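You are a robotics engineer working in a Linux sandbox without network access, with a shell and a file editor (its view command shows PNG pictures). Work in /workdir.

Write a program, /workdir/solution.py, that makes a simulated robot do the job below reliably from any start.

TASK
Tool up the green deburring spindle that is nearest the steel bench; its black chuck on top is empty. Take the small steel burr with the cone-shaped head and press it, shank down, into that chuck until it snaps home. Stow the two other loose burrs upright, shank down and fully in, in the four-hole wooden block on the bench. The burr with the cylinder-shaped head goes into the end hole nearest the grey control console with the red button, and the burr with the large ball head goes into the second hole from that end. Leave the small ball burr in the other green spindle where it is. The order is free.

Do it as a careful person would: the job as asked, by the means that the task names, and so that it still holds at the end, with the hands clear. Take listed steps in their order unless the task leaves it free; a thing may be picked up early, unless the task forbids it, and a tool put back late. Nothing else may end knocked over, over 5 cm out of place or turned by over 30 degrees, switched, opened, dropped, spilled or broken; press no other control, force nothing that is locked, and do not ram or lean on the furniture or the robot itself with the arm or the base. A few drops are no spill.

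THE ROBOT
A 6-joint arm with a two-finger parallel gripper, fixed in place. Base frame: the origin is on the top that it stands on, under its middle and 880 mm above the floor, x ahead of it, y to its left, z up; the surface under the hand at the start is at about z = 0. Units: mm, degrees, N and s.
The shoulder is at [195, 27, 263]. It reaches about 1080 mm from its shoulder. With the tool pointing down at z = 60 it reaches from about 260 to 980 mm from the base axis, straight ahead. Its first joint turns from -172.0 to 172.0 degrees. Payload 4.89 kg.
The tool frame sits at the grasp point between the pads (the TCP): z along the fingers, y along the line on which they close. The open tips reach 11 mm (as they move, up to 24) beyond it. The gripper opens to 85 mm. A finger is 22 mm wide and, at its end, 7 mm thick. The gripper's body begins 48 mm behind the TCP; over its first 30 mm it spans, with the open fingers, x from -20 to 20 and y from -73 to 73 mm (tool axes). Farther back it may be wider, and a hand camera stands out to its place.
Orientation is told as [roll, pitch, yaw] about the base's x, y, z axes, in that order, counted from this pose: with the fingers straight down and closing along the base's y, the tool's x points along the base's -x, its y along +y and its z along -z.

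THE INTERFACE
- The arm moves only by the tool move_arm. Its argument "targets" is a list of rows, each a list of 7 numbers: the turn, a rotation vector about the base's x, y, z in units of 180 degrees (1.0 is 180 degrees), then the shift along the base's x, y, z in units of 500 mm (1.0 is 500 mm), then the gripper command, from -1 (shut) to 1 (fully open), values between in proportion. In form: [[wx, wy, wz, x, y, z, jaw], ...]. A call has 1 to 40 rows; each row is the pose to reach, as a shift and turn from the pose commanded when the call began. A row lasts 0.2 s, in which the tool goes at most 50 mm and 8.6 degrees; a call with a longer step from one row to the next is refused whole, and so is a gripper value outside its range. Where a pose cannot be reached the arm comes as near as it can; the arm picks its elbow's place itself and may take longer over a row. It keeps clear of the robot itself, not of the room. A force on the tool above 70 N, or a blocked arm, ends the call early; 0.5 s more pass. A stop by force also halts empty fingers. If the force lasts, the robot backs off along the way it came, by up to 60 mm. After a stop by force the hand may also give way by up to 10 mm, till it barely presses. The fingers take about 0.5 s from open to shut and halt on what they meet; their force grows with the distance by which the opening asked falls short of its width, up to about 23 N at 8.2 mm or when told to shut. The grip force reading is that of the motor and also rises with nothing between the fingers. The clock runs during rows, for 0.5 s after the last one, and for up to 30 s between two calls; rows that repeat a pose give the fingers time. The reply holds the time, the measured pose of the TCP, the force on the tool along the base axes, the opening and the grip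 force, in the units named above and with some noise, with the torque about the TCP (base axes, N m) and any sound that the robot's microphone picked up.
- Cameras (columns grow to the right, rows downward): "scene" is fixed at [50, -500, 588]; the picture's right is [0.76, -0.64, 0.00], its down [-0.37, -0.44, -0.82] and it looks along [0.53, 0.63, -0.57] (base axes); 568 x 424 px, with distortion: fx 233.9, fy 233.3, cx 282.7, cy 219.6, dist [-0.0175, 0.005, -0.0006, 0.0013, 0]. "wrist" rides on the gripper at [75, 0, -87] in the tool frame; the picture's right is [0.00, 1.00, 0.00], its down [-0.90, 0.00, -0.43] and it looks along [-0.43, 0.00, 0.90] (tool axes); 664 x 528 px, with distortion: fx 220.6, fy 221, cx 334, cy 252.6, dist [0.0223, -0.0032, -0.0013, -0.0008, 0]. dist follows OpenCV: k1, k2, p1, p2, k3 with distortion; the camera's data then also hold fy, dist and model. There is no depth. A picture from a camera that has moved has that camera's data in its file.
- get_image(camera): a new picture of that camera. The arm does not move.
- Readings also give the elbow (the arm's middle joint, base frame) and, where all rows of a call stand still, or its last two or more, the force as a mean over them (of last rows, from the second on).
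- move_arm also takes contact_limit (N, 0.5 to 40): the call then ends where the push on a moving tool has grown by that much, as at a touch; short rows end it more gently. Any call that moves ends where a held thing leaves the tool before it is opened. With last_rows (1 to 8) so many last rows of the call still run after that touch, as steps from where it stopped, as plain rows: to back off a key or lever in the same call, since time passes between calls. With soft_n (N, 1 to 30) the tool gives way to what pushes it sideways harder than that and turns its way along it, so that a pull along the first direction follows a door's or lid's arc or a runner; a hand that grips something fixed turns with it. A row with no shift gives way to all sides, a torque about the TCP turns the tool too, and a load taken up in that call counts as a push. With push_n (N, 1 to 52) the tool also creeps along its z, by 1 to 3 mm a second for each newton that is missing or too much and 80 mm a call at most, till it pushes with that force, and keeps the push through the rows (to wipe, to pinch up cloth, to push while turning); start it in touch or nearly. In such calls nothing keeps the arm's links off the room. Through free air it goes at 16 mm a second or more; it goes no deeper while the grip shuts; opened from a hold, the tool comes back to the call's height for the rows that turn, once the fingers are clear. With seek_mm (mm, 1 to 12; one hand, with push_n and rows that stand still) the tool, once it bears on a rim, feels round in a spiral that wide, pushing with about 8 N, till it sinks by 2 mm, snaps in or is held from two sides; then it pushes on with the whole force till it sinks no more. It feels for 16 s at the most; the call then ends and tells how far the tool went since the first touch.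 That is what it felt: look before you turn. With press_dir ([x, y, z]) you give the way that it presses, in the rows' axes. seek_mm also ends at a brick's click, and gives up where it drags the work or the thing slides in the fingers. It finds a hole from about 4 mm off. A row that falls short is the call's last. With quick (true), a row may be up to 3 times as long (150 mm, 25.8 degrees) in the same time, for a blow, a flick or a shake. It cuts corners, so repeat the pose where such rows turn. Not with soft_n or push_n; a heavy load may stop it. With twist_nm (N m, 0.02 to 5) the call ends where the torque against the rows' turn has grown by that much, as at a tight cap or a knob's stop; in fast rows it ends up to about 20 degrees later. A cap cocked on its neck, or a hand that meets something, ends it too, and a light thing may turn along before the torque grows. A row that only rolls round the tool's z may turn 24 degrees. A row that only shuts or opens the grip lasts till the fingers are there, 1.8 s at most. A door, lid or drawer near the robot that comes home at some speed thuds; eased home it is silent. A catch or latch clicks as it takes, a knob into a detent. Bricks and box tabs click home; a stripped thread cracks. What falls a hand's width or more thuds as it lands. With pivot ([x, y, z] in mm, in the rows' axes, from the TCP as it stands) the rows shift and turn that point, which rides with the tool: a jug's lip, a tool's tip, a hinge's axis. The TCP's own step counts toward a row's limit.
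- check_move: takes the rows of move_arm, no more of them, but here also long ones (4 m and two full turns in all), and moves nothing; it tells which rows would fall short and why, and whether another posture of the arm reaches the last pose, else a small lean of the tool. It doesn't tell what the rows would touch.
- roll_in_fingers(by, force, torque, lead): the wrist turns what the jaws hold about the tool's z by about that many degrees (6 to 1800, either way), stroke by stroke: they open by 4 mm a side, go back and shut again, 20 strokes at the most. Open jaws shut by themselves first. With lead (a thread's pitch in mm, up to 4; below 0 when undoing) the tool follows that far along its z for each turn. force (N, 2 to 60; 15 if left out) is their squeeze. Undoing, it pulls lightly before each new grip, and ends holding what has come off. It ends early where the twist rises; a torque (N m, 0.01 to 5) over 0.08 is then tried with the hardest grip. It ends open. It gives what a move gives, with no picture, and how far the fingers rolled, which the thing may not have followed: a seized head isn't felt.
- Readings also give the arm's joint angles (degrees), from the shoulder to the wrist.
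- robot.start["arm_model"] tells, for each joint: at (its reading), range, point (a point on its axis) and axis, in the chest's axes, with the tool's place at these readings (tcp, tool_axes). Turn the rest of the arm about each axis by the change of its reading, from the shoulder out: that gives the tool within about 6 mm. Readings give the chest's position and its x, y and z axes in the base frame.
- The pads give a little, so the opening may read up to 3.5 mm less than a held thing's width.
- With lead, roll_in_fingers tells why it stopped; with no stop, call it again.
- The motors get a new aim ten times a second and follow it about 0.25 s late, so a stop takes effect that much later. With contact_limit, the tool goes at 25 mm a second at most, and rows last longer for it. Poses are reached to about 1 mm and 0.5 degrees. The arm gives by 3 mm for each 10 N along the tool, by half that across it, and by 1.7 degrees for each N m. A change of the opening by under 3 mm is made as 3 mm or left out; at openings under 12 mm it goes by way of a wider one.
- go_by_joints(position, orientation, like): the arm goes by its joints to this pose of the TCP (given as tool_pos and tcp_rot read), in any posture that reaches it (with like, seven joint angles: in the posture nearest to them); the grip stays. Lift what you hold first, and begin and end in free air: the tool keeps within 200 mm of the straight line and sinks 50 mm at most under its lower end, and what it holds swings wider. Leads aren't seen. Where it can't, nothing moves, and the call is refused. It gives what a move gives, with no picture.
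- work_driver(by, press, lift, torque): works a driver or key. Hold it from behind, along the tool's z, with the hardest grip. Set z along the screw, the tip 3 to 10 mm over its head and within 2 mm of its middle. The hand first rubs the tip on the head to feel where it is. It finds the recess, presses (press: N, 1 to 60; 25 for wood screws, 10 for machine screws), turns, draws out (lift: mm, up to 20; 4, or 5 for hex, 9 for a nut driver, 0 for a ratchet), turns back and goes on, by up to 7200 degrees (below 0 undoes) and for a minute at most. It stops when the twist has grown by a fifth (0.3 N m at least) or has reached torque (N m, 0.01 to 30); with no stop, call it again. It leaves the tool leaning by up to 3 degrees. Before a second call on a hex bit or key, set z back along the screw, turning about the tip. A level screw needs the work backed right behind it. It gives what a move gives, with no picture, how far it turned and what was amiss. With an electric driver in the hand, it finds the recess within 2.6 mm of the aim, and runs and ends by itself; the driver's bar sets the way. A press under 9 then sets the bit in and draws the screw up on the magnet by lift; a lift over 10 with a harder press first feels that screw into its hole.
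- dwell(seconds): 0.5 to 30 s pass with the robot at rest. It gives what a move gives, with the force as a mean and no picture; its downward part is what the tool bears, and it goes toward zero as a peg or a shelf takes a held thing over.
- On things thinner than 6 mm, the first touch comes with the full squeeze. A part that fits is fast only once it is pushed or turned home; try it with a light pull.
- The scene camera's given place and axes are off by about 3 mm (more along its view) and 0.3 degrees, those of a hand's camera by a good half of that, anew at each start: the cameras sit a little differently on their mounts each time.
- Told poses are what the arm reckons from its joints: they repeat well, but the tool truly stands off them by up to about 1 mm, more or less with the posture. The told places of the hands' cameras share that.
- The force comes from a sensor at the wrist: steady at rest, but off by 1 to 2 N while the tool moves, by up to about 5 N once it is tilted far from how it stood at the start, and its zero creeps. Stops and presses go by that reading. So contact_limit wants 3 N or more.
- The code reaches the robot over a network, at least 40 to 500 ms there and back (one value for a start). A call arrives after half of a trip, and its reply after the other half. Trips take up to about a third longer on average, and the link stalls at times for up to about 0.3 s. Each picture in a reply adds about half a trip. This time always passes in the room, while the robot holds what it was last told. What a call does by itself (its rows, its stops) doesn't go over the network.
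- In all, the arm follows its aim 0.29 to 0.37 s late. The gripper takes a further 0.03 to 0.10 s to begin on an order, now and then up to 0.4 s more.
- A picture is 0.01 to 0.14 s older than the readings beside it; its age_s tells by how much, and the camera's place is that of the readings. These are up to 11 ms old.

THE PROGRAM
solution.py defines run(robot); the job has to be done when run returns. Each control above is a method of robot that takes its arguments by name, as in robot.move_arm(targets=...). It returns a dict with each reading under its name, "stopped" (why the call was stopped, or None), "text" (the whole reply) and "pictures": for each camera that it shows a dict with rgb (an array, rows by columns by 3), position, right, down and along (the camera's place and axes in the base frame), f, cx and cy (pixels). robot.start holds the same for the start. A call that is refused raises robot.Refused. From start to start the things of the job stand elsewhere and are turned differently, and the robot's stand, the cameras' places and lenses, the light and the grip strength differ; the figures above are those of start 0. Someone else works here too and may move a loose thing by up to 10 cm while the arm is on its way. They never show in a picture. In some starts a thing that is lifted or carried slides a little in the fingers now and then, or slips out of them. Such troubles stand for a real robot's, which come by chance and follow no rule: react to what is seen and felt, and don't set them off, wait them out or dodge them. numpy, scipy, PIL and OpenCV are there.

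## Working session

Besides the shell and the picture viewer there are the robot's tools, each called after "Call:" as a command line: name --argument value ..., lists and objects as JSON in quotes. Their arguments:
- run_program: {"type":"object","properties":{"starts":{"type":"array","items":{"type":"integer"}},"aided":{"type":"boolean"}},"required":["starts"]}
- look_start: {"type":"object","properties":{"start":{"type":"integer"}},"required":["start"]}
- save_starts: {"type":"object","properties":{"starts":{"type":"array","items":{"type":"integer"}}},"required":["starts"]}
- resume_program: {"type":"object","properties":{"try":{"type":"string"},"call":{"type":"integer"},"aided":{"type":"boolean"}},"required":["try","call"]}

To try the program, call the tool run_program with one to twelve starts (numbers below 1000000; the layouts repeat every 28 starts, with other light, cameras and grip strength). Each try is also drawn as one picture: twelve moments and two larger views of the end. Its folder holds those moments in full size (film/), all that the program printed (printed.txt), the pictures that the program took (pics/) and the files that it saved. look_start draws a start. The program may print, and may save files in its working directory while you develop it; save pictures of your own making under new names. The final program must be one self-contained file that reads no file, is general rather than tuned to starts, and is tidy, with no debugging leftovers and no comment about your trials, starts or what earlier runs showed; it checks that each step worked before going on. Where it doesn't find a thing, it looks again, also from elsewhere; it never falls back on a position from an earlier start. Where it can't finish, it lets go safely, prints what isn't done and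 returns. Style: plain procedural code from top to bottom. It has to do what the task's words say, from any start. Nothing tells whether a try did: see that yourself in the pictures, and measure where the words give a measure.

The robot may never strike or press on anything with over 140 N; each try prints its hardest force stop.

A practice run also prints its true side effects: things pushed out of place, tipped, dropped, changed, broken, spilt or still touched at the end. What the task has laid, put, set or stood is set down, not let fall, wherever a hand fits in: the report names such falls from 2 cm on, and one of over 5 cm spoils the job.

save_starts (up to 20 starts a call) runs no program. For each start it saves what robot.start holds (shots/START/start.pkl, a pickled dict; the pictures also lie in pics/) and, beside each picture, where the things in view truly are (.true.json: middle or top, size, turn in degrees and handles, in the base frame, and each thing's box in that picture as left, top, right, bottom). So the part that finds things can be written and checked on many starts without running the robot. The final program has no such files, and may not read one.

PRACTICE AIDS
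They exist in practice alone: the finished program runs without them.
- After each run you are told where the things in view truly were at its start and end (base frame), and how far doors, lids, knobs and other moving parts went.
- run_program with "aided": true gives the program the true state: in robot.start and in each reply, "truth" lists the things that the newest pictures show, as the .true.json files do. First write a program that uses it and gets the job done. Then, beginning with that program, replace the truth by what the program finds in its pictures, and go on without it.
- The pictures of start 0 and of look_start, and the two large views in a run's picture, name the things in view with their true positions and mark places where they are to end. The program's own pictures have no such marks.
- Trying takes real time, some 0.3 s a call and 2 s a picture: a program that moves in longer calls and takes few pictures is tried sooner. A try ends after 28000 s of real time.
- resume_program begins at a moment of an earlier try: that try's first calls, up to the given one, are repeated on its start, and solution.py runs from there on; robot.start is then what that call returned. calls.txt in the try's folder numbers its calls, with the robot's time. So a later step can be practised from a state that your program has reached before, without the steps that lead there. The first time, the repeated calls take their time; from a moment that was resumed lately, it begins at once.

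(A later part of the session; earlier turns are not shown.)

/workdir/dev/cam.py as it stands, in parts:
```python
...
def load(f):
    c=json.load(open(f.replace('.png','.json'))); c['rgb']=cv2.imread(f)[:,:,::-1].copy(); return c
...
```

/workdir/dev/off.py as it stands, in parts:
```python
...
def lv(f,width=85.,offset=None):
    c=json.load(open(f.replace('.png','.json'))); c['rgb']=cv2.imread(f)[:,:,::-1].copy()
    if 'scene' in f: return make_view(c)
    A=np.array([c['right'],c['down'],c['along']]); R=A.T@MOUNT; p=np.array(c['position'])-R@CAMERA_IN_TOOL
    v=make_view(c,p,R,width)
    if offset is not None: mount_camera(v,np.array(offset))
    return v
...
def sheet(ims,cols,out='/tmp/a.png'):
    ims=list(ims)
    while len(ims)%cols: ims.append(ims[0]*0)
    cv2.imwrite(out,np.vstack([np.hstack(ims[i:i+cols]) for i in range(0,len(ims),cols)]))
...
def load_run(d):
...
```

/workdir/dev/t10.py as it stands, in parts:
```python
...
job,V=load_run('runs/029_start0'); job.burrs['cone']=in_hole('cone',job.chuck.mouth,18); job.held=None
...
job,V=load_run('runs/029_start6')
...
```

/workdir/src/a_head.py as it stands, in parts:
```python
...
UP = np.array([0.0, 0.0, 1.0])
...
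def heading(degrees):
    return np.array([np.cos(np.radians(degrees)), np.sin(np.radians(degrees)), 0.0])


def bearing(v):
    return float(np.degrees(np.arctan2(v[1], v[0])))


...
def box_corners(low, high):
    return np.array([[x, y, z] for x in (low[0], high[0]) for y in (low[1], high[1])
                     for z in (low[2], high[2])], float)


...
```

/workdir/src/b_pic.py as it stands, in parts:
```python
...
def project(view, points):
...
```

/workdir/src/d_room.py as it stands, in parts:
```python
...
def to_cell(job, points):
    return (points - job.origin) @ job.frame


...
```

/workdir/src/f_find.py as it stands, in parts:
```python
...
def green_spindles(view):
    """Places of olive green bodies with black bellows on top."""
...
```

```bash
cd /workdir && cat dev/dbg.py dev/mk.sh dev/sum.sh dev/off.py dev/t9.py dev/t10.py last.sh mont.py crop.py; ls runs
```

```text
# ---- development only
import time as _time, pickle as _pickle
np.set_printoptions(precision=2, suppress=True, linewidth=200)
TRUE = {}; VIEWS = []; _LOG = open('log.txt', 'w')
def log(job, *a):
    print(f'[{job.robot.n} {job.robot.t:.0f}s]', *a, file=_LOG, flush=True)
class Spy:
    def __init__(self, robot):
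        self.robot, self.start, self.Refused = robot, robot.start, robot.Refused
        self.n = 0; self.t = 0
        self.note(robot.start)
    def note(self, r):
        for t in r.get('truth', []) or []:
            TRUE[t['name']] = t
        self.t = r.get('time', self.t)
    def __getattr__(self, name):
        f = getattr(self.robot, name)
        def call(**kw):
            r = f(**kw); self.n += 1; self.note(r); self.text = [l for l in r['text'].split('\n') if not l.startswith(('time', 'tool_pos', 'wrist_', 'gripper_', 'chest'))]
            odd = [l for l in r['text'].split('\n') if l.startswith('heard')]
            if odd or r.get('stopped') and ('contact_limit' not in kw or 'as much as was asked' not in r['stopped']):
                print(f'[{self.n}] !!', r['stopped'], odd, r['wrist_force'], r['tool_pos'], r['gripper_width'], file=_LOG, flush=True)
            return r
        return call
_look = look
def look(job):
    v = _look(job)
    VIEWS.append(dict(n=job.robot.n, pos=job.pos, rot=job.rot, width=job.width, mount=job.mount.copy(), truth={k: t for k, t in TRUE.items() if 'burr' in k or 'chuck' in k}))
    with open('views.pkl', 'wb') as f: _pickle.dump(VIEWS, f)
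    return v
NAME = dict(cone='cone burr', cylinder='cylinder burr', ball='large ball burr')
def _wrap(name, after):
    f = globals()[name]
    def g(job, *a, **k):
        try: r = f(job, *a, **k)
        except Stuck as e:
            log(job, name, 'RAISED', e); raise
        after(job, r, *a, **k); return r
    globals()[name] = g
def _g(job, r, *a):
    h = job.held; t = TRUE.get(NAME[h.kind])
    c = job.pos + job.rot @ (h.tip + LENGTH[h.kind] / 2 * h.axis)
    log(job, '  gauge', r is not None, 'tip', h.tip.round(1), 'ax', np.degrees(h.axis[:2]).round(), f'tilt {angle_between(job.rot @ h.axis, UP):.1f}', 'w', job.width, *(('err', (c - t['centre']).round(1), t['tilt']) if t else ()))
_wrap('gauge', _g)
for _n in ('lower_straight', 'tilt_in'):
    _wrap(_n, lambda job, r, mouth, *a, _n=_n: log(job, '  ' + _n, (held_tip(job) - mouth).round(1)))
_wrap('sink', lambda job, r, hole, mouth: log(job, '  sink', (held_tip(job) - mouth).round(1)))
_wrap('stands_in', lambda job, r, *a: log(job, '  stands_in', r))
_wrap('plan_move', lambda job, r, k: log(job, 'move', k, r and (np.array(list(vars(r.grip).values())).round(1), to_cell(job, r.hole.mouth).round() if r.hole else ('LAY', to_cell(job, head_of(r.lie)).round(), (r.lie.axis @ job.frame).round(1)))))
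_wrap('grasp', lambda job, r, *a, **k: log(job, ' grasp', a[0], r, job.width))
_wrap('hover', lambda job, r, hole, rot, s: log(job, '  hover', None if r is None else r - hole.mouth, f'yaw {bearing(job.rot[:,1]) - 90 - bearing(job.frame[:,0]):.0f}'))
_wrap('sightings', lambda job, r, *a: log(job, '  sight', [f'{f.kind[:3]} {to_cell(job, head_of(f)).round()} {f.support:.2f} {f.lead:.2f} {f.scale:.1f}' for f in r]))
_wrap('press', lambda job, r, *a: log(job, ' press', a[0], job.snapped))
_wrap('holds_fast', lambda job, r, *a: log(job, ' holds_fast', r))
_wrap('inspect', lambda job, r, kind: log(job, ' inspect', kind, r and round(r, 1), kind in job.burrs and round(job.burrs[kind].support, 2)))
_wrap('put_aside', lambda job, r: log(job, ' put aside'))
_wrap('insert', lambda job, r, *a: None)
_wrap('touch_rim', lambda job, r, *a: log(job, '  touch', r, job.held.tip.round(1)))
_glide = glide
def glide(job, route, *a):
    start = job.aim
    try: _glide(job, route, *a)
    except Stuck as e:
        log(job, 'GLIDE', [(p.round(), np.round([bearing(-r[:, 0]), np.degrees(np.arcsin(r[2, 0]))])) for p, r in [start, *route, (job.pos, job.rot)]], job.robot.text); raise
def save_job(job):
    with open('job.pkl', 'wb') as f: _pickle.dump({k: v for k, v in vars(job).items() if k not in ('robot', 'hands')} | {'hands': {}}, f)
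_wrap('look_around', lambda job, r: (save_job(job), log(job, 'chuck', job.chuck and job.chuck.mouth)))
_wrap('work', lambda job, r: log(job, 'DONE', job.done))
_run = run
def run(robot):
    _run(Spy(robot))
cd /workdir; cat src/*.py dev/dbg.py "$@" > solution.py; python3 -m py_compile solution.py
# brief logs of the last run
n=${1:-$(ls /workdir/runs | tail -1 | cut -d_ -f1)}
for d in /workdir/runs/${n}_*; do echo "== $d"; grep -v -E "gauge True|hover|sight|stands_in True|press cone True|lower_straight .* -?0\. \]" $d/log.txt | sed -E 's/ +/ /g; s/^\[([0-9]+) [0-9]+s\]/\1/' | cut -c1-170 | tr '\n' ';'; echo; done
import json,glob,os,sys
import numpy as np, cv2
G={}
for f in sorted(glob.glob('/workdir/src/*.py')):
    exec(compile(open(f).read(),f,'exec'),globals())
MOUNT=np.array([[0,1,0],[-.9025,0,-.4306],[-.4306,0,.9025]])
def lv(f,width=85.,offset=None):
    c=json.load(open(f.replace('.png','.json'))); c['rgb']=cv2.imread(f)[:,:,::-1].copy()
    if 'scene' in f: return make_view(c)
    A=np.array([c['right'],c['down'],c['along']]); R=A.T@MOUNT; p=np.array(c['position'])-R@CAMERA_IN_TOOL
    v=make_view(c,p,R,width)
    if offset is not None: mount_camera(v,np.array(offset))
    return v
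def draw(v,b,k=5,half=(45,60),floor=None,mask=True):
    u0,v0=(project(v,b.tip+25*b.axis)-half).round().astype(int)
    M=np.array([[k,0,-u0*k+(k-1)/2],[0,k,-v0*k+(k-1)/2]],float)
    im=cv2.warpAffine((255*(v.rgb[:,:,::-1]/255.)**.7).astype(np.uint8),M,(2*half[0]*k,2*half[1]*k),flags=cv2.INTER_CUBIC)
    if mask:
        m=cv2.warpAffine(v.free,M,(2*half[0]*k,2*half[1]*k),flags=cv2.INTER_NEAREST)
        im[cv2.morphologyEx(m,cv2.MORPH_GRADIENT,np.ones((2,2),np.uint8))>0]=(255,128,0)
    P,N=burr_outline(v,b.kind,b.tip,b.axis,floor)
    for p in project(v,P): cv2.circle(im,tuple((M@[*p,1]).round().astype(int).tolist()),1,(0,255,0),-1)
    cv2.putText(im,f'{b.kind} {b.support:.2f}',(2,14),0,.5,(0,0,255))
    return im
def sheet(ims,cols,out='/tmp/a.png'):
    ims=list(ims)
    while len(ims)%cols: ims.append(ims[0]*0)
    cv2.imwrite(out,np.vstack([np.hstack(ims[i:i+cols]) for i in range(0,len(ims),cols)]))
np.set_printoptions(precision=2,suppress=True,linewidth=200)
import pickle
def load_run(d):
    V=pickle.load(open(d+'/views.pkl','rb')); fs=sorted(glob.glob(d+'/pics/*wrist.png'),key=lambda f:int(os.path.basename(f).split('_')[0]))[1:]
    job=Record(**pickle.load(open(d+'/job.pkl','rb'))) if os.path.exists(d+'/job.pkl') else None
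    out=[]
    for m,f in zip(V,fs):
        c=json.load(open(f.replace('.png','.json'))); c['rgb']=cv2.imread(f)[:,:,::-1].copy()
        v=make_view(c,m['pos'],m['rot'],m['width']); mount_camera(v,V[-1]['mount']); v.meta=m; v.file=f; out.append(v)
    return job,out
exec(open('/workdir/dev/off.py').read())
import sys
job,V=load_run(sys.argv[1]); ims=[]; kind=sys.argv[3]
NAME = dict(cone='cone burr', cylinder='cylinder burr', ball='large ball burr')
for n in map(int,sys.argv[2].split(',')):
    v=[v for v in V if v.meta['n']==n][0]; t=v.meta['truth'][NAME[kind]]
    b=Record(kind=kind,tip=np.array(t['centre'])-LENGTH[kind]/2*UP,axis=UP,support=n)
    if t['tilt']>60: b=job.burrs[kind]
    print(n,t['centre'],t['tilt'],'tip in tool',(b.tip-v.pos)@v.rot)
    ims.append(draw(v,b,4,(40,55)))
sheet(ims,min(len(ims),4))
exec(open('/workdir/dev/off.py').read())
import time
job,V=load_run('runs/029_start0'); job.burrs['cone']=in_hole('cone',job.chuck.mouth,18); job.held=None
job.pos,job.rot,job.width=V[-1].pos,V[-1].rot,45.
g=plan_grip(job,job.burrs['cylinder'],block_hole(job,0)); print(vars(g))
rot=grip_attitude(g,job.burrs['cylinder'])
for back in (70,42):
    pos=grip_place(job.burrs['cylinder'],rot)-back*rot[:,2]; t=time.time()
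    print(clearance(job,pos,rot,45),[to_cell(job,p).round() for p,r in plan_route(job,(pos,rot))],time.time()-t)
job,V=load_run('runs/029_start6')
for v in [lv('runs/029_start6/pics/000_scene.png'),lv('runs/029_start6/pics/000_wrist.png'),V[0]]:
    print([to_cell(job,p).round() for p in green_spindles(v)])
d=$(ls -d /workdir/runs/* | tail -1); echo $d; cat $d/printed.txt; ls $d/pics/*.png | xargs -n1 basename | sed 's/_wrist.png//' | tr '\n' ' '
import sys,cv2,numpy as np
out=sys.argv[1]; cols=int(sys.argv[2]); k=float(sys.argv[3]); fs=sys.argv[4:]
ims=[]
for f in fs:
    box=None
    if ':' in f: f,b=f.split(':'); box=list(map(int,b.split(',')))
    im=cv2.imread(f)
    if box: im=im[box[1]:box[3],box[0]:box[2]]
    ims.append(cv2.resize(im,None,fx=k,fy=k,interpolation=cv2.INTER_CUBIC if k>1 else cv2.INTER_AREA))
H=max(i.shape[0] for i in ims);W=max(i.shape[1] for i in ims)
ims=[cv2.copyMakeBorder(i,0,H-i.shape[0],0,W-i.shape[1],cv2.BORDER_CONSTANT) for i in ims]
while len(ims)%cols: ims.append(np.zeros_like(ims[0]))
cv2.imwrite(out,np.vstack([np.hstack(ims[i:i+cols]) for i in range(0,len(ims),cols)]))
import sys,cv2
p=sys.argv[1]; x0,y0,x1,y1=map(int,sys.argv[2:6]); k=float(sys.argv[6]); 
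im=cv2.imread(p)[y0:y1,x0:x1]
cv2.imwrite(sys.argv[7] if len(sys.argv)>7 else '/tmp/c.png',cv2.resize(im,None,fx=k,fy=k,interpolation=cv2.INTER_CUBIC))
002_start1
004_start0
005_start4
006_start0
007_start0
008_start28
009_start2
010_start0
010_start1
010_start4
011_start1
011_start16
011_start21
011_start23
011_start27
011_start7
012_start0
013_start0
014_start0
015_start0
016_start0
017_start0
018_start0
019_start0
020_start0
021_start0
022_start0
023_start0
024_start0
025_start0
026_start0
027_start0
027_start1
027_start4
028_start1
029_start0
029_start1
029_start23
029_start3
029_start6
```

```bash
cd /workdir && ls runs/029_start3; cat runs/029_start3/log.txt; cut -c1-260 runs/029_start3/calls.txt | tail -8; echo; cat runs/029_start23/log.txt; cut -c1-260 runs/029_start23/calls.txt | tail -5
```

```text
calls.txt
film
film.png
log.txt
pics
printed.txt
solution.py
views.pkl
[13 37s]   sight ['bal [ 41. 122.  39.] 0.86 0.29 1.8', 'cyl [-96.  15.   5.] 0.86 0.12 1.4']
[15 49s] look_around RAISED the arm did not reach its goal
8 27.8 s move_arm
9 27.9 s get_image
10 34.5 s move_arm
11 34.7 s get_image
12 36.6 s move_arm
13 36.8 s get_image
14 47.5 s move_arm
15 48.8 s move_arm

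[14 50s]   sight ['con [-0. 54. 42.] 0.81 0.43 1.6', 'cyl [-97.  16.   5.] 0.70 0.05 1.4']
[15 55s] look_around RAISED the arm did not reach its goal
11 43.6 s move_arm
12 43.9 s get_image
13 50.0 s move_arm
14 50.3 s get_image
15 54.8 s move_arm
```

```bash
cd /workdir && python3 dev/t10.py; cat > /tmp/t.py <<'E'
exec(open('/workdir/dev/off.py').read())
for d in sorted(glob.glob('runs/02[79]*')+glob.glob('runs/011*')):
    if not os.path.exists(d+'/job.pkl') or not os.path.exists(d+'/views.pkl'): continue
    try: job,V=load_run(d)
    except Exception as e: print(d,e); continue
    print(d,[[to_cell(job,p)[:2].round().tolist() for p in green_spindles(v)] for v in [lv(d+'/pics/000_scene.png'),lv(d+'/pics/000_wrist.png'),*V[:3]]])
E
python3 /tmp/t.py
```

```text
{'yaw': -0.1723936197963707, 'lean': 45, 'opening': 24.0, 'merit': np.float64(-0.1966913340492118)}
30.662790876126394 [array([-100.,  -20.,  110.]), array([-155.,   15.,   75.])] 0.6165385246276855
14.397602790328836 [array([-135.,   15.,   55.])] 0.13291621208190918
[array([158., 254.,   0.]), array([528., 272.,   0.])]
[]
[array([147., 253.,   0.])]
runs/011_start1 [[], [[500.0, 269.0], [163.0, 237.0]], [[146.0, 254.0]], [], []]
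runs/011_start16 [[[150.0, 255.0], [513.0, 272.0]], [[493.0, 265.0]], [[146.0, 253.0], [515.0, 278.0]], [], []]
runs/011_start21 [[[151.0, 246.0]], [], [[147.0, 253.0]], [[139.0, 247.0]], [[152.0, 259.0]]]
runs/011_start23 [[[155.0, 270.0], [520.0, 285.0]], [[150.0, 255.0]], [[147.0, 253.0]], [], []]
runs/011_start27 [[[152.0, 265.0], [514.0, 284.0]], [], [[147.0, 254.0]], [], []]
runs/011_start7 [[[163.0, 265.0], [532.0, 279.0]], [], [[148.0, 254.0]], [], []]
runs/027_start0 [[[145.0, 251.0]], [[150.0, 255.0]], [[147.0, 253.0]], [], []]
runs/027_start1 [[], [[500.0, 269.0], [163.0, 237.0]], [[147.0, 253.0]], [], []]
runs/027_start4 [[[151.0, 266.0], [517.0, 281.0]], [[488.0, 268.0]], [[147.0, 254.0]], [], []]
runs/029_start0 [[[144.0, 251.0]], [[150.0, 255.0]], [[147.0, 252.0]], [], []]
runs/029_start1 [[], [[499.0, 270.0], [162.0, 237.0]], [[147.0, 253.0]], [], []]
runs/029_start6 [[[158.0, 254.0], [528.0, 272.0]], [], [[147.0, 253.0]], [], []]
```

```bash
cd /workdir && cat > /tmp/t.py <<'E'
exec(open('/workdir/dev/off.py').read())
job,V=load_run('runs/029_start6')
print(to_cell(job,job.spindle), job.origin, job.furniture['spindle'])
for v in V: print(v.meta['n'], to_cell(job,v.origin).round(), round(bearing(-v.rot[:,0])-bearing(job.frame[:,0])), [to_cell(job,p)[:2].round().tolist() for p in green_spindles(v)])
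E
python3 /tmp/t.py | head -24; cat runs/029_start6/printed.txt; head -8 runs/029_start6/log.txt
```

```text
[152.46 253.67   0.  ] [364.64 219.92   0.  ] ((np.float64(76.86704378107254), np.float64(206.88590737193582), 0), (np.float64(199.86704378107254), np.float64(302.8859073719358), 160), 30.0)
2 [-17.  31. 486.] -59 [[147.0, 253.0]]
4 [-51.  25. 198.] 0 []
7 [ 60.  13. 168.] -180 []
9 [  2.  84. 167.] -90 []
11 [-14.   9. 168.] 0 []
13 [-80.  10. 168.] 0 []
16 [-130.   10.  298.] -165 []
19 [-210. -149.  258.] 0 []
21 [-109.    1.  297.] -90 []
26 [-261.   16.   97.] -1 []
28 [-242.   15.   76.] 0 []
31 [-229.   15.   60.] 0 []
38 [ 21. -44. 205.] 24 []
44 [ 30. -40. 188.] 24 []
47 [ 23. -42. 190.] 24 []
50 [ 25. -42. 189.] 24 []
53 [ 23. -42. 190.] 24 []
56 [ 23. -42. 190.] 24 []
60 [ 15. -44. 210.] 32 []
62 [ 22. -40. 211.] 32 []
68 [ 29. -34. 188.] 32 []
71 [ 21. -40. 190.] 32 []
74 [ 22. -39. 189.] 32 []
the arm did not reach its goal
the arm was stopped: stopped in row 3: the force on the tool passed its limit at 70 N (the readings are from after the stop); the commanded pose is now the measured one
no grip with room for the cylinder burr
no grip with room for the cylinder burr
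no grip with room for the cylinder burr
no grip with room for the cylinder burr
Not done: the cone burr is not home.
Not done: the cylinder burr is not home.
[13 38s]   sight ['cyl [-96.  15.   5.] 0.84 0.21 1.4', 'con [-0. 54. 42.] 0.80 0.47 1.8', 'cyl [104.  58.   5.] 0.41 0.02 0.0']
[16 52s]   sight ['cyl [-96.  15.   5.] 0.84 0.21 1.4', 'con [-0. 54. 42.] 0.80 0.47 1.8', 'cyl [104.  58.   5.] 0.41 0.02 0.0']
[19 66s]   sight ['cyl [-96.  15.   5.] 0.84 0.21 1.4', 'con [-0. 54. 42.] 0.80 0.47 1.8', 'cyl [104.  58.   5.] 0.41 0.02 0.0']
[21 74s]   sight ['bal [-321.   37.   39.] 0.90 0.16 0.7', 'cyl [-96.  15.   5.] 0.84 0.21 1.4', 'con [-0. 54. 42.] 0.80 0.47 1.8']
[22 80s] chuck None
[22 80s] move cylinder (array([89.7, 40. , 24. , 10. ]), array([ -0., -54.,  28.]))
[35 111s]  grasp cylinder True 10.0
[38 122s]   gauge True tip [-23.    0.4  51.9] ax [42. -0.] tilt 0.4 w 10.0 err [ 0.1 -1.7 -6.1] 0
```

```bash
cd /workdir && dev/mk.sh && echo ok
```

```text
ok
```

Call:
run_program --starts '[3,23,6]' --aided true

```text
start 3: the program ran to its end; ended at 298 s after 157 calls; force stops 0; side effects: none; picture: runs/030_start3/film.png
truly, at the start (base frame, mm): near spindle chuck middle [428.0, 5.0, 273.0], turned to 0.0 degrees (shut 0.0, open 360.0); cylinder burr middle [189.0, -250.0, 4.0], turned -90.0 degrees; fourth burr hole top [270.0, -319.0, 8.0], turned -90.0 degrees; large ball burr middle [311.0, -143.0, 23.0], turned 58.0 degrees; third burr hole top [270.0, -283.0, 8.0], turned -90.0 degrees; near spindle nose middle [428.0, 5.0, 204.0], turned to 0.0 degrees (shut -4.0, open 4.0); small ball burr middle [780.0, 15.0, 284.0], turned -90.0 degrees; far spindle chuck middle [780.0, 15.0, 267.0], turned to 0.0 degrees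 (shut 0.0, open 360.0); far spindle nose middle [780.0, 15.0, 201.0], turned to 0.0 degrees (shut -4.0, open 4.0)
truly, at the end (base frame, mm): near spindle chuck middle [428.0, 5.0, 273.0], turned to -1.5 degrees (shut 0.0, open 360.0); cylinder burr middle [187.0, -296.0, 4.0], turned -90.0 degrees; fourth burr hole top [270.0, -319.0, 8.0], turned -90.0 degrees; large ball burr middle [311.0, -143.0, 23.0], turned 58.0 degrees; third burr hole top [270.0, -283.0, 8.0], turned -90.0 degrees; near spindle switch middle [219.0, -415.0, 110.0], turned to 0.0 degrees (shut 0.0, open 80.0); near spindle nose middle [428.0, 5.0, 204.0], turned to -0.0 degrees (shut -4.0, open 4.0); cone burr middle [428.0, 5.0, 289.0], turned -111.0 degrees; far spindle switch middle [219.0, -490.0, 110.0], turned to 0.0 degrees (shut 0.0, open 80.0); near brush switch middle [219.0, -565.0, 110.0], turned to 0.0 degrees (shut 0.0, open 80.0)
truly, parts that move: near spindle chuck turns from 0 (shut) to 360 (open) degrees: 0 at the start, -1.8 to 0.7 on the way, -1.5 at the end; near spindle nose turns from -4 (shut) to 4 (open) degrees: 0 at the start, -0.2 to 0.5 on the way, -0 at the end; far spindle chuck turns from 0 (shut) to 360 (open) degrees: 0 at the start, 0 to 0 on the way, 0 at the end; far spindle nose turns from -4 (shut) to 4 (open) degrees: 0 at the start, 0 to 0 on the way, 0 at the end; near spindle switch turns from 0 (shut) to 80 (open) degrees: 0 at the start, 0 to 0 on the way, 0 at the end; near brush switch turns from 0 (shut) to 80 (open) degrees: 0 at the start, 0 to 0 on the way, 0 at the end; console emergency stop button slides from 0 (shut) to 6 (open) mm: 0 at the start, 0 to 0 on the way, 0 at the end; far spindle switch turns from 0 (shut) to 80 (open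) degrees: 0 at the start, 0 to 0 on the way, 0 at the end
the arm did not reach its goal
the arm did not reach its goal
the arm did not reach its goal
the arm did not reach its goal
the arm did not reach its goal
Not done: the cylinder burr is not home.
Not done: the ball burr is not home.

start 23: the program ran to its end; ended at 65 s after 17 calls; force stops 0; side effects: none; picture: runs/030_start23/film.png
truly, at the start (base frame, mm): near spindle chuck middle [378.0, -94.0, 273.0], turned to 0.0 degrees (shut 0.0, open 360.0); cylinder burr middle [139.0, -350.0, 4.0], turned -90.0 degrees; fourth burr hole top [220.0, -419.0, 8.0], turned -90.0 degrees; large ball burr middle [138.0, -556.0, 23.0], turned 175.0 degrees; third burr hole top [220.0, -383.0, 8.0], turned -90.0 degrees; console emergency stop button middle [250.0, -800.0, 250.0], slid to 0.0 (shut 0.0, open 6.0); near spindle switch middle [169.0, -515.0, 110.0], turned to 0.0 degrees (shut 0.0, open 80.0); far spindle switch middle [169.0, -590.0, 110.0], turned to 0.0 degrees (shut 0.0, open 80.0); near brush switch middle [169.0, -665.0, 110.0], turned to 0.0 degrees (shut 0.0, open 80.0); far brush switch middle [169.0, -740.0, 110.0], turned to 0.0 degrees (shut 0.0, open 80.0)
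truly, at the end (base frame, mm): near spindle chuck middle [378.0, -94.0, 273.0], turned to 0.0 degrees (shut 0.0, open 360.0); cylinder burr middle [139.0, -350.0, 4.0], turned -90.0 degrees; fourth burr hole top [220.0, -419.0, 8.0], turned -90.0 degrees; large ball burr middle [138.0, -556.0, 23.0], turned 175.0 degrees; third burr hole top [220.0, -383.0, 8.0], turned -90.0 degrees; near spindle switch middle [169.0, -515.0, 110.0], turned to 0.0 degrees (shut 0.0, open 80.0); cone burr middle [220.0, -311.0, 33.0], turned -90.0 degrees; far spindle switch middle [169.0, -590.0, 110.0], turned to 0.0 degrees (shut 0.0, open 80.0); near brush switch middle [169.0, -665.0, 110.0], turned to 0.0 degrees (shut 0.0, open 80.0); green parts tray middle [-10.0, -675.0, 20.0], turned -91.0 degrees; near spindle nose middle [378.0, -94.0, 204.0], turned to 0.0 degrees (shut -4.0, open 4.0); finished casting middle [40.0, -770.0, 27.0], turned -92.0 degrees
truly, parts that move: near spindle chuck turns from 0 (shut) to 360 (open) degrees: 0 at the start, 0 to 0 on the way, 0 at the end; console emergency stop button slides from 0 (shut) to 6 (open) mm: 0 at the start, 0 to 0 on the way, 0 at the end; near spindle switch turns from 0 (shut) to 80 (open) degrees: 0 at the start, 0 to 0 on the way, 0 at the end; far spindle switch turns from 0 (shut) to 80 (open) degrees: 0 at the start, 0 to 0 on the way, 0 at the end; near brush switch turns from 0 (shut) to 80 (open) degrees: 0 at the start, 0 to 0 on the way, 0 at the end; far brush switch turns from 0 (shut) to 80 (open) degrees: 0 at the start, 0 to 0 on the way, 0 at the end; near spindle nose turns from -4 (shut) to 4 (open) degrees: 0 at the start, 0 to 0 on the way, 0 at the end
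the arm did not reach its goal
Not done: the cone burr is not home.
Not done: the cylinder burr is not home.
Not done: the ball burr is not home.

start 6: the program ran to its end; ended at 348 s after 151 calls; force stops 0; side effects: none; picture: runs/030_start6/film.png
truly, at the start (base frame, mm): near spindle chuck middle [95.0, 378.0, 273.0], turned to 0.0 degrees (shut 0.0, open 360.0); cylinder burr middle [350.0, 139.0, 4.0], turned 0.0 degrees; fourth burr hole top [419.0, 220.0, 8.0], turned 0.0 degrees; large ball burr middle [328.0, -101.0, 23.0], turned 35.0 degrees; third burr hole top [383.0, 220.0, 8.0], turned 0.0 degrees; near spindle nose middle [95.0, 378.0, 204.0], turned to 0.0 degrees (shut -4.0, open 4.0); near spindle switch middle [515.0, 169.0, 110.0], turned to 0.0 degrees (shut 0.0, open 80.0)
truly, at the end (base frame, mm): cylinder burr middle [419.0, 219.0, 32.0], turned 23.0 degrees; fourth burr hole top [419.0, 220.0, 8.0], turned 0.0 degrees; large ball burr middle [383.0, 220.0, 31.0], turned 171.0 degrees; third burr hole top [383.0, 220.0, 8.0], turned 0.0 degrees; cone burr middle [311.0, 220.0, 33.0], turned 0.0 degrees; near spindle switch middle [515.0, 169.0, 110.0], turned to 0.0 degrees (shut 0.0, open 80.0); near spindle nose middle [95.0, 378.0, 204.0], turned to 0.0 degrees (shut -4.0, open 4.0); far spindle switch middle [590.0, 169.0, 110.0], turned to 0.0 degrees (shut 0.0, open 80.0); near brush switch middle [665.0, 169.0, 110.0], turned to 0.0 degrees (shut 0.0, open 80.0); far brush switch middle [740.0, 169.0, 110.0], turned to 0.0 degrees (shut 0.0, open 80.0)
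truly, parts that move: near spindle chuck turns from 0 (shut) to 360 (open) degrees: 0 at the start, 0 to 0 on the way, 0 at the end; near spindle nose turns from -4 (shut) to 4 (open) degrees: 0 at the start, 0 to 0 on the way, 0 at the end; near spindle switch turns from 0 (shut) to 80 (open) degrees: 0 at the start, 0 to 0 on the way, 0 at the end; far spindle switch turns from 0 (shut) to 80 (open) degrees: 0 at the start, 0 to 0 on the way, 0 at the end; near brush switch turns from 0 (shut) to 80 (open) degrees: 0 at the start, 0 to 0 on the way, 0 at the end; console emergency stop button slides from 0 (shut) to 6 (open) mm: 0 at the start, 0 to 0 on the way, 0 at the end; far brush switch turns from 0 (shut) to 80 (open) degrees: 0 at the start, 0 to 0 on the way, 0 at the end; reset button slides from 0 (shut) to 4 (open) mm: -0 at the start, -0 to -0 on the way, -0 at the end
the arm did not reach its goal
Not done: the cone burr is not home.
```

```bash
cd /workdir && for s in 3 23 6; do echo == $s; grep GLIDE runs/030_start$s/log.txt | sed -E 's/array//g; s/ +/ /g' | cut -c1-1100 | head -3; done
```

```text
== 3
[150 281s] GLIDE [(([ 175., -295., 51.]), ([180., -15.])), (([ 111., -294., 75.]), ([ -0., -45.])), (([ 143., -295., 63.]), ([-89., -0.]))] ['tcp_rot: [15.1, -0.5, -89.3]', 'joint angles: [-113.2, 7.5, 0.0, 156.6, 158.3, 76.0, -24.7]', 'elbow: [45.0, -54.0, 684.0]', "out of reach, approached as far as the arm can: row 1 (row 1: the arm would meet the robot's body; short by 1.0 mm and 3.0 degrees)", "joints allow a turn about the tool's z of: [200.0, -150.0]"]
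[151 283s] GLIDE [(([ 143., -295., 63.]), ([-89., -0.])), (([ 118., -294., 80.]), ([ -0., -40.])), (([ 143., -295., 63.]), ([-89., -0.]))] ['tcp_rot: [15.1, -0.5, -89.3]', 'joint angles: [-113.2, 7.5, 0.0, 156.7, 158.3, 76.0, -24.7]', 'elbow: [45.0, -54.0, 684.0]', "out of reach, approached as far as the arm can: row 2 (row 2: the arm would meet the robot's body; short by 1.0 mm and 4.0 degrees)", "joints allow a turn about the tool's z of: [200.0, -150.0]"]
[152 285s] GLIDE [(([ 143., -295., 63.]), ([-89., -0.])), (([ 124., -294., 84.]), ([ -0., -35.])), (([ 143., -295., 63.]), ([-89., -0.]))] ['tcp_rot: [15.1, -0.5, -89.3]', 'joint angles: [-113.2, 7.5, 0.0, 156.7, 158.3, 76.0, -24.7]', 'elbow: [45.0, -54.0, 684.0]', "out of reach, approached as far as the arm can: row 2 (row 2: the arm would meet the robot's body; short by 1.0 mm and 4.0 degrees)", "joints allow a turn about the tool's z of: [200.0, -150.0]"]
== 23
[17 65s] GLIDE [(([ 214., -355., 82.]), ([0., 0.])), (([ 17., -374., 212.]), ([-165., 0.])), (([ 95., -367., 161.]), ([-101., -0.]))] ['tcp_rot: [-0.3, -0.1, -100.7]', 'joint angles: [-105.7, -3.6, 0.0, 140.1, 136.6, 90.3, -5.0]', 'elbow: [74.0, 24.1, 687.2]', "out of reach, approached as far as the arm can: row 1 (row 1: the arm would meet the robot's body; short by 4.0 mm and 3.0 degrees)", "joints allow a turn about the tool's z of: [180.0, -170.0]"]
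== 6
[27 103s] GLIDE [(([ 361., -110., 82.]), ([165., 0.])), (([335., 180., 110.]), ([165., 0.])), (([144., 374., 364.]), ([-61., 0.])), (([226., 290., 254.]), ([37., 0.]))] ['tcp_rot: [-0.1, 0.0, 36.5]', 'joint angles: [36.7, -20.5, 0.0, 135.3, 114.8, 90.1, 0.2]', 'elbow: [-64.0, -83.0, 661.0]', "out of reach, approached as far as the arm can: row 1 (row 1: the arm would meet the robot's body; short by 5.0 mm and 3.0 degrees)", "joints allow a turn about the tool's z of: [170.0, -170.0]"]
```

```bash
cd /workdir && tail -5 runs/030_start23/calls.txt; sed -n 22,30p runs/030_start6/calls.txt; tail -12 runs/030_start3/calls.txt; python3 -c "
import pickle; s=pickle.load(open('shots/23/start.pkl','rb')); print(s['arm_model']); print(s['text'])"
```

```text
13 49.3 s get_image
14 54.0 s move_arm
15 54.3 s get_image
16 63.5 s move_arm
17 64.7 s move_arm
22 66.8 s get_image
23 79.3 s move_arm
24 87.4 s move_arm
25 96.3 s move_arm
26 102.2 s move_arm
27 103.3 s move_arm
28 105.8 s move_arm
29 114.8 s move_arm
30 115.0 s get_image
146 269.1 s move_arm
147 271.1 s move_arm
148 273.4 s move_arm
149 280.2 s move_arm
150 281.1 s move_arm
151 283.1 s move_arm
152 285.1 s move_arm
153 287.2 s move_arm
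154 289.2 s move_arm
155 295.9 s move_arm
156 297.9 s move_arm
157 298.1 s get_image
{'at': [-92.92, 4.95, 0.0, 80.53, 85.48, 90.0, -92.9], 'range': [[-170.0, 170.0], [-95.0, 112.0], [0.0, 0.0], [2.0, 164.0], [-66.0, 273.0], [-170.0, 170.0], [-175.0, 175.0]], 'point': [[60.0, 0.0, 0.0], [197.8, -7.0, 0.0], [197.8, -7.0, 0.0], [65.1, -36.9, 423.5], [45.2, -427.2, 454.4], [172.0, -433.7, 454.4], [166.9, -533.6, 354.4]], 'axis': [[0.0, 0.0, 1.0], [0.9987, -0.051, 0.0], [0.0, 0.0, 0.0], [0.9987, -0.051, 0.0], [-0.9987, 0.051, 0.0], [0.051, 0.9987, -0.0002], [0.0, -0.0001, -1.0]], 'slides': [False, False, False, False, False, False, False], 'tcp': [166.9, -533.6, 212.4], 'tool_axes': [[-1.0, 0.0004, 0.0], [0.0004, 1.0, -0.0001], [0.0, -0.0001, -1.0]]}
time: 0.0
tool_pos: [166.9, -533.6, 475.3]
tcp_rot: [0.0, 0.0, 0.0]
wrist_force: [0.0, 0.0, 0.0]
wrist_torque: [0.0, 0.0, 0.0]
gripper_width: 85.3
gripper_force: 0.1
joint angles: [-92.9, 4.9, 0.0, 80.5, 85.5, 90.0, -92.9]
elbow: [65.0, -37.0, 685.9]
chest position: [0.2, -0.1, 262.8]
chest axes: [[1.0, 0.0, 0.0], [0.0, 1.0, 0.0], [0.0, 0.0, 1.0]]
```

```bash
cd /workdir && ls runs/030_start23/film; for s in 3 23 6; do python3 -c "
import json; c=json.load(open('runs/030_start$s/pics/000_scene.json')); print(c['position'])"; done; cat dev/m6.py | head -60; grep -l check_move dev/*.py
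```

```text
00_0s.png
01_5s.png
02_5s.png
03_16s.png
04_27s.png
05_38s.png
06_38s.png
07_48s.png
08_54s.png
09_63s.png
10_63s.png
11_65s.png
[220.0, 500.0, 748.0]
[50.0, -650.0, 588.1]
[400.0, -500.0, 748.0]
QUIET = True
def nudge(job, shift):
    send(job, [(job.aim[0] + shift, job.aim[1])] * 3)
def tilt_in(job, mouth, rot, side, lean=14, lean2=None, back=1.3, fore=0.8, push=3.5):
    def pose(tip, tilt):
        tilted = turn(tilt * np.cross(UP, side)) @ rot
        return tip - tilted @ job.held.tip, tilted
    F = np.column_stack([side, np.cross(UP, side), UP]); log = []
    def note(): log.append((held_tip(job) - mouth) @ F)
    glide(job, [(job.aim[0] + 4 * UP, job.aim[1])], 10.0)
    land(job, *pose(mouth - back * side + 2 * UP, lean), job.held.tip, 0.35)
    nudge(job, 0); zero = job.force[2]
    for _ in range(14):
        nudge(job, -0.35 * UP)
        if job.force[2] - zero > 0.9: break
    note()
    for _ in range(12):
        miss = mouth + fore * side - held_tip(job)
        if miss @ side < 0: break
        nudge(job, 0.45 * side + 0.25 * UP * (job.force[2] - zero > 1.5))
    for _ in range(10):
        if job.force[2] - zero > 2.2: break
        nudge(job, -0.45 * UP)
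    note()
    tip = job.aim[0] + job.aim[1] @ job.held.tip
    poses = [pose(tip - share * (lean2 * side + 0.6 * UP) - share ** 2 * 2 * UP, lean * (1 - share)) for share in np.linspace(0, 1, 12)]
    send(job, poses + poses[-1:] * 3)
    note(); log.append(job.force[2] - zero)
    feel(job, -4 * UP, 3.0, 1.0)
    return log
def run(robot):
    robot, job = resume(robot)
    hole = Record(mouth=np.array([428.2, -44.2, 281.6]), depth=17.2, radius=3.0, berth=17)
    r = attitude(-150)
    res = {}
    for a, b in ((0, 0), (0, .4), (0, -.4), (.5, 0), (-.5, 0), (0, .8), (0, -.8), (.4, .6), (-.4, -.6), (0, 0)):
        for kw in (dict(lean=14, back=1.8, lean2=0), dict(lean=14, back=1.8, lean2=1), dict(lean=17, back=2.2, lean2=.5)):
            mouth = hover(job, hole, r); r = job.aim[1]
            if mouth is None: print('none', robot.n); break
            sg = 1 if job.held.axis[0] < 0 else -1
            side = -heading(-150) * sg; lat = np.cross(UP, side)
            ax = np.degrees(job.held.axis[:2])
            lower_straight(job, mouth); d0 = depth_in(job, mouth)
            if d0 > 2: glide(job, [(job.aim[0] + d0 * UP, job.aim[1])], 8.)
            t = tilt_in(job, mouth + a * side + b * lat, r, side, **kw)
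            d = depth_in(job, mouth)
            res.setdefault(str(kw), []).append(f'{job.held.merit:.2f} {ax[1]:.0f}{"S" * int(d0 > 2)} y{t[0][1] + b:.1f} z{t[0][2]:.1f} {t[1][2]:.1f} {t[2][2]:.1f}/{t[3]:.0f}N >{d:.0f}')
            glide(job, [(job.aim[0] + (8 + d) * UP, job.aim[1])], 8.)
    for k, v in res.items(): print(k, ' | '.join(v))
dev/e1.py
dev/m7.py
```

View /workdir/runs/030_start23/film.png

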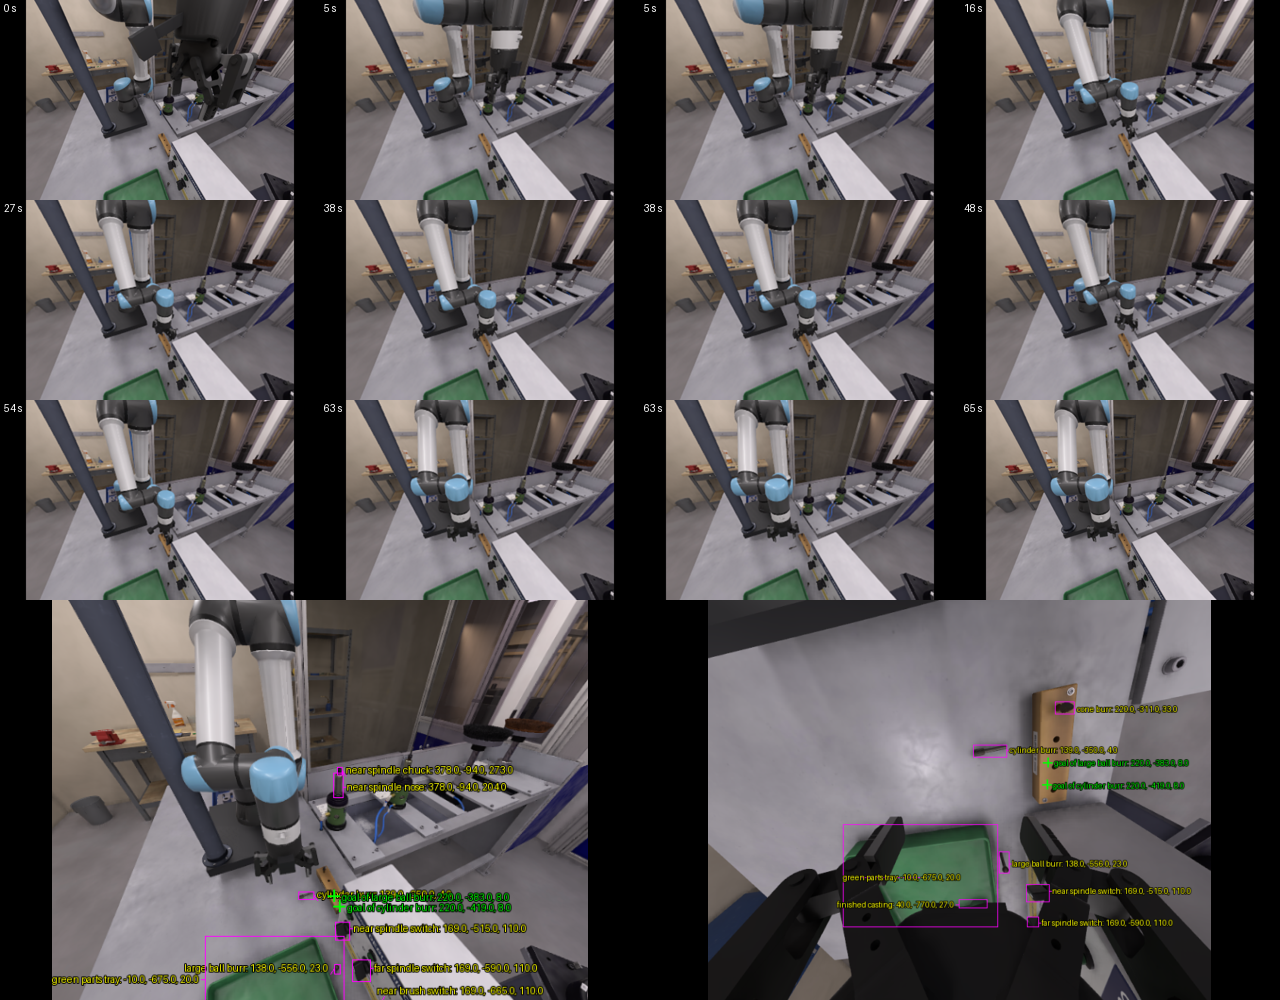

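```bash
cd /workdir && python3 mont.py /tmp/a.png 3 0.9 runs/030_start6/film/03*.png runs/030_start3/film/03*.png runs/030_start23/film/03*.png shots/0/pics/000_scene.png shots/1/pics/000_scene.png shots/4/pics/000_scene.png; for s in $(seq 0 39); do python3 - <<E
import json,pickle,numpy as np
s=pickle.load(open('shots/$s/start.pkl','rb')); print($s, np.round(s['pictures']['scene']['position']), s['arm_model']['point'][0], np.round(s['tool_pos']))
E
done; cat dev/m7.py
```

```text
0 [  50. -500.  588.] [60.0, 0.0, 0.0] [ 277. -405.  417.]
1 [400. 500. 748.] [60.0, 0.0, 0.0] [553. 184. 418.]
2 [  50. -500.  748.] [60.0, 0.0, 0.0] [ 465. -302.  507.]
3 [220. 500. 748.] [60.0, 0.0, 0.0] [469.  76. 477.]
4 [  50. -500.  588.] [60.0, 0.0, 0.0] [ 570. -151.  452.]
5 [ 400. -500.  588.] [60.0, 0.0, 0.0] [ 266. -399.  458.]
6 [ 400. -500.  748.] [60.0, 0.0, 0.0] [403. 383. 483.]
7 [ 400. -500.  588.] [60.0, 0.0, 0.0] [521. 187. 505.]
8 [  50. -500.  588.] [60.0, 0.0, 0.0] [ 385. -291.  494.]
9 [  50. -500.  748.] [60.0, 0.0, 0.0] [ 391. -402.  493.]
10 [  50. -500.  588.] [60.0, 0.0, 0.0] [217. 517. 424.]
11 [ 220. -500.  748.] [60.0, 0.0, 0.0] [ 444. -162.  485.]
12 [  50. -650.  748.] [60.0, 0.0, 0.0] [ 398. -302.  443.]
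13 [  50. -500.  588.] [60.0, 0.0, 0.0] [ 294. -478.  469.]
14 [ 400. -500.  748.] [60.0, 0.0, 0.0] [ 131. -504.  464.]
15 [ 400. -500.  748.] [60.0, 0.0, 0.0] [  39. -511.  426.]
16 [  50. -500.  748.] [60.0, 0.0, 0.0] [ 497. -120.  442.]
17 [  50. -650.  748.] [60.0, 0.0, 0.0] [ 370. -222.  428.]
18 [  50. -650.  588.] [60.0, 0.0, 0.0] [ 471. -304.  490.]
19 [  50. -500.  748.] [60.0, 0.0, 0.0] [535.   1. 504.]
20 [  50. -500.  748.] [60.0, 0.0, 0.0] [ 467. -246.  433.]
21 [ 220. -500.  748.] [60.0, 0.0, 0.0] [ 105. -525.  418.]
22 [ 220. -500.  748.] [60.0, 0.0, 0.0] [441.  60. 454.]
23 [  50. -650.  588.] [60.0, 0.0, 0.0] [ 167. -534.  475.]
24 [ 220. -650.  748.] [60.0, 0.0, 0.0] [ 372. -306.  463.]
25 [220. 500. 748.] [60.0, 0.0, 0.0] [573. -11. 442.]
26 [  50. -500.  748.] [60.0, 0.0, 0.0] [ 354. -378.  482.]
27 [  50. -650.  748.] [60.0, 0.0, 0.0] [  36. -511.  441.]
28 [  50. -500.  748.] [60.0, 0.0, 0.0] [ 486. -153.  424.]
29 [ 220. -500.  748.] [60.0, 0.0, 0.0] [459.  31. 509.]
30 [ 400. -500.  748.] [60.0, 0.0, 0.0] [ 166. -421.  513.]
31 [  50. -500.  748.] [60.0, 0.0, 0.0] [ 377. -247.  476.]
32 [  50. -500.  748.] [60.0, 0.0, 0.0] [ 329. -419.  448.]
33 [ 400. -500.  748.] [60.0, 0.0, 0.0] [ 448. -302.  520.]
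34 [ 400. -500.  588.] [60.0, 0.0, 0.0] [460.  81. 465.]
35 [400. 650. 748.] [60.0, 0.0, 0.0] [117. 548. 432.]
36 [  50. -650.  588.] [60.0, 0.0, 0.0] [429. 361. 507.]
37 [  50. -500.  748.] [60.0, 0.0, 0.0] [ 400. -417.  451.]
38 [ 50. 500. 748.] [60.0, 0.0, 0.0] [509. 235. 446.]
39 [  50. -650.  588.] [60.0, 0.0, 0.0] [ 303. -491.  456.]
def run(robot):
    robot = Spy(robot)
    job = start_job(robot)
    set_cell(job, [413.5, -32], 134.5)
    def info(pos, rot):
        middles, radii, room, upper_arm = arm_balls(job.arm, pos, rot)
        boxes, points, ends = hand_shape(job, 24); points = pos + points @ rot.T
        middle, across, fifth = wrist_frame(job.arm, pos, rot[:, 2])
        first = middle + job.arm.wrist * fifth - (job.arm.wrist_out - job.arm.fore_out) * across
        return 'span %.0f foot %.0f hand-up %.0f wrist-up %.0f' % (norm(first - job.arm.root - job.arm.fore_out * across), (furniture_gap(job, middles[7:32]) - radii[7:32]).min(),
             segment_distance(points[::5], *upper_arm).min(), (segment_distance(middles[:13], *upper_arm) - radii[:13]).min())
    def check(tag, goal):
        mid = (from_cell(job, [-20, 0, 150]), attitude(bearing(-goal[1][:, 0])))
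        poses = [between(job, job.aim, mid, s) for s in np.linspace(0, 1, 6)[1:]] + [between(job, mid, goal, s) for s in np.linspace(0, 1, 6)[1:]]
        t = robot.check_move(targets=rows_for(job, poses))['text']
        print(tag, info(*goal), '|', t[-230:].replace('\n', ' '))
    b = on_bench('cylinder', from_cell(job, [-96, 15, 5]), unit(-job.frame[:, 0] + .06 * UP))
    yaw = bearing(-b.axis)
    for l in (0, 30, 45):
        rot = attitude(yaw, l); check(f'lean {l}', (grip_place(b, rot), rot))
    for r in (300, 270, 240, 215):
        check(f'r {r}', (job.arm.root * [1, 1, 0] + r * heading(-10) + 25 * UP, attitude(0)))
```

View /tmp/a.png

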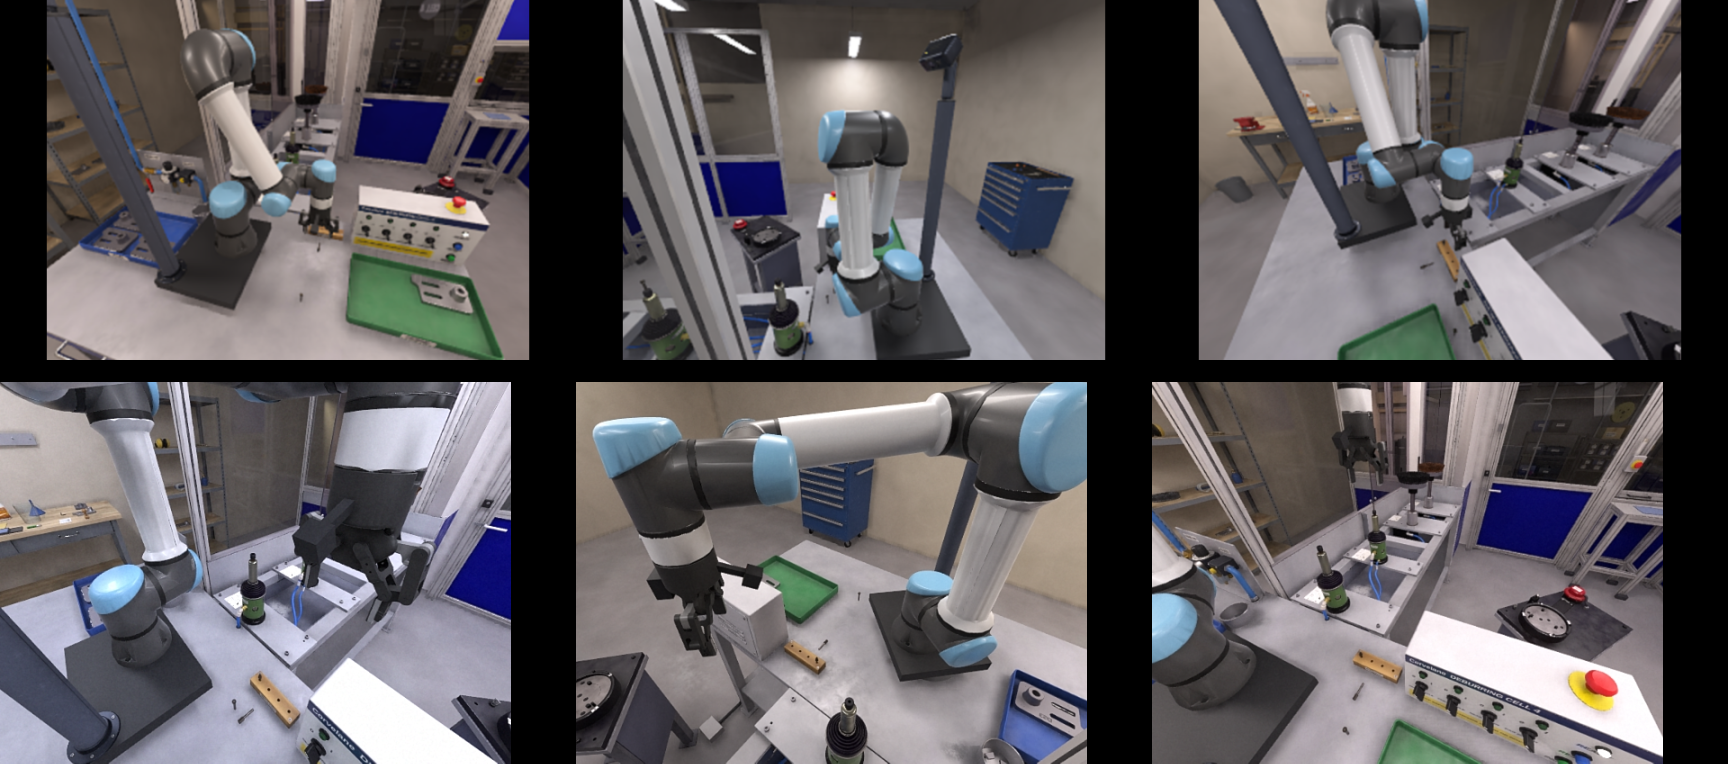

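```bash
cd /workdir && cat > /tmp/t.py <<'E'
exec(open('/workdir/dev/off.py').read())
ims=[]
for s in (0,1,6,3,23,38):
    v=lv(f'shots/{s}/pics/000_scene.png'); im=v.rgb[:,:,::-1].copy()
    c=np.array([-170,-150,0.])
    for z in (32,200,400,600,800):
        P=project(v,c+z*UP+30*np.array([heading(a) for a in range(0,360,10)]))
        for p in P: cv2.circle(im,tuple(p.round().astype(int).tolist()),1,(0,255,0),-1)
    for p in project(v,box_corners((-260,-200,32),(150,200,32))): cv2.circle(im,tuple(p.round().astype(int).tolist()),2,(0,0,255),-1)
    ims.append(im)
sheet(ims,3)
E
python3 /tmp/t.py
```

```text
(no output)
```

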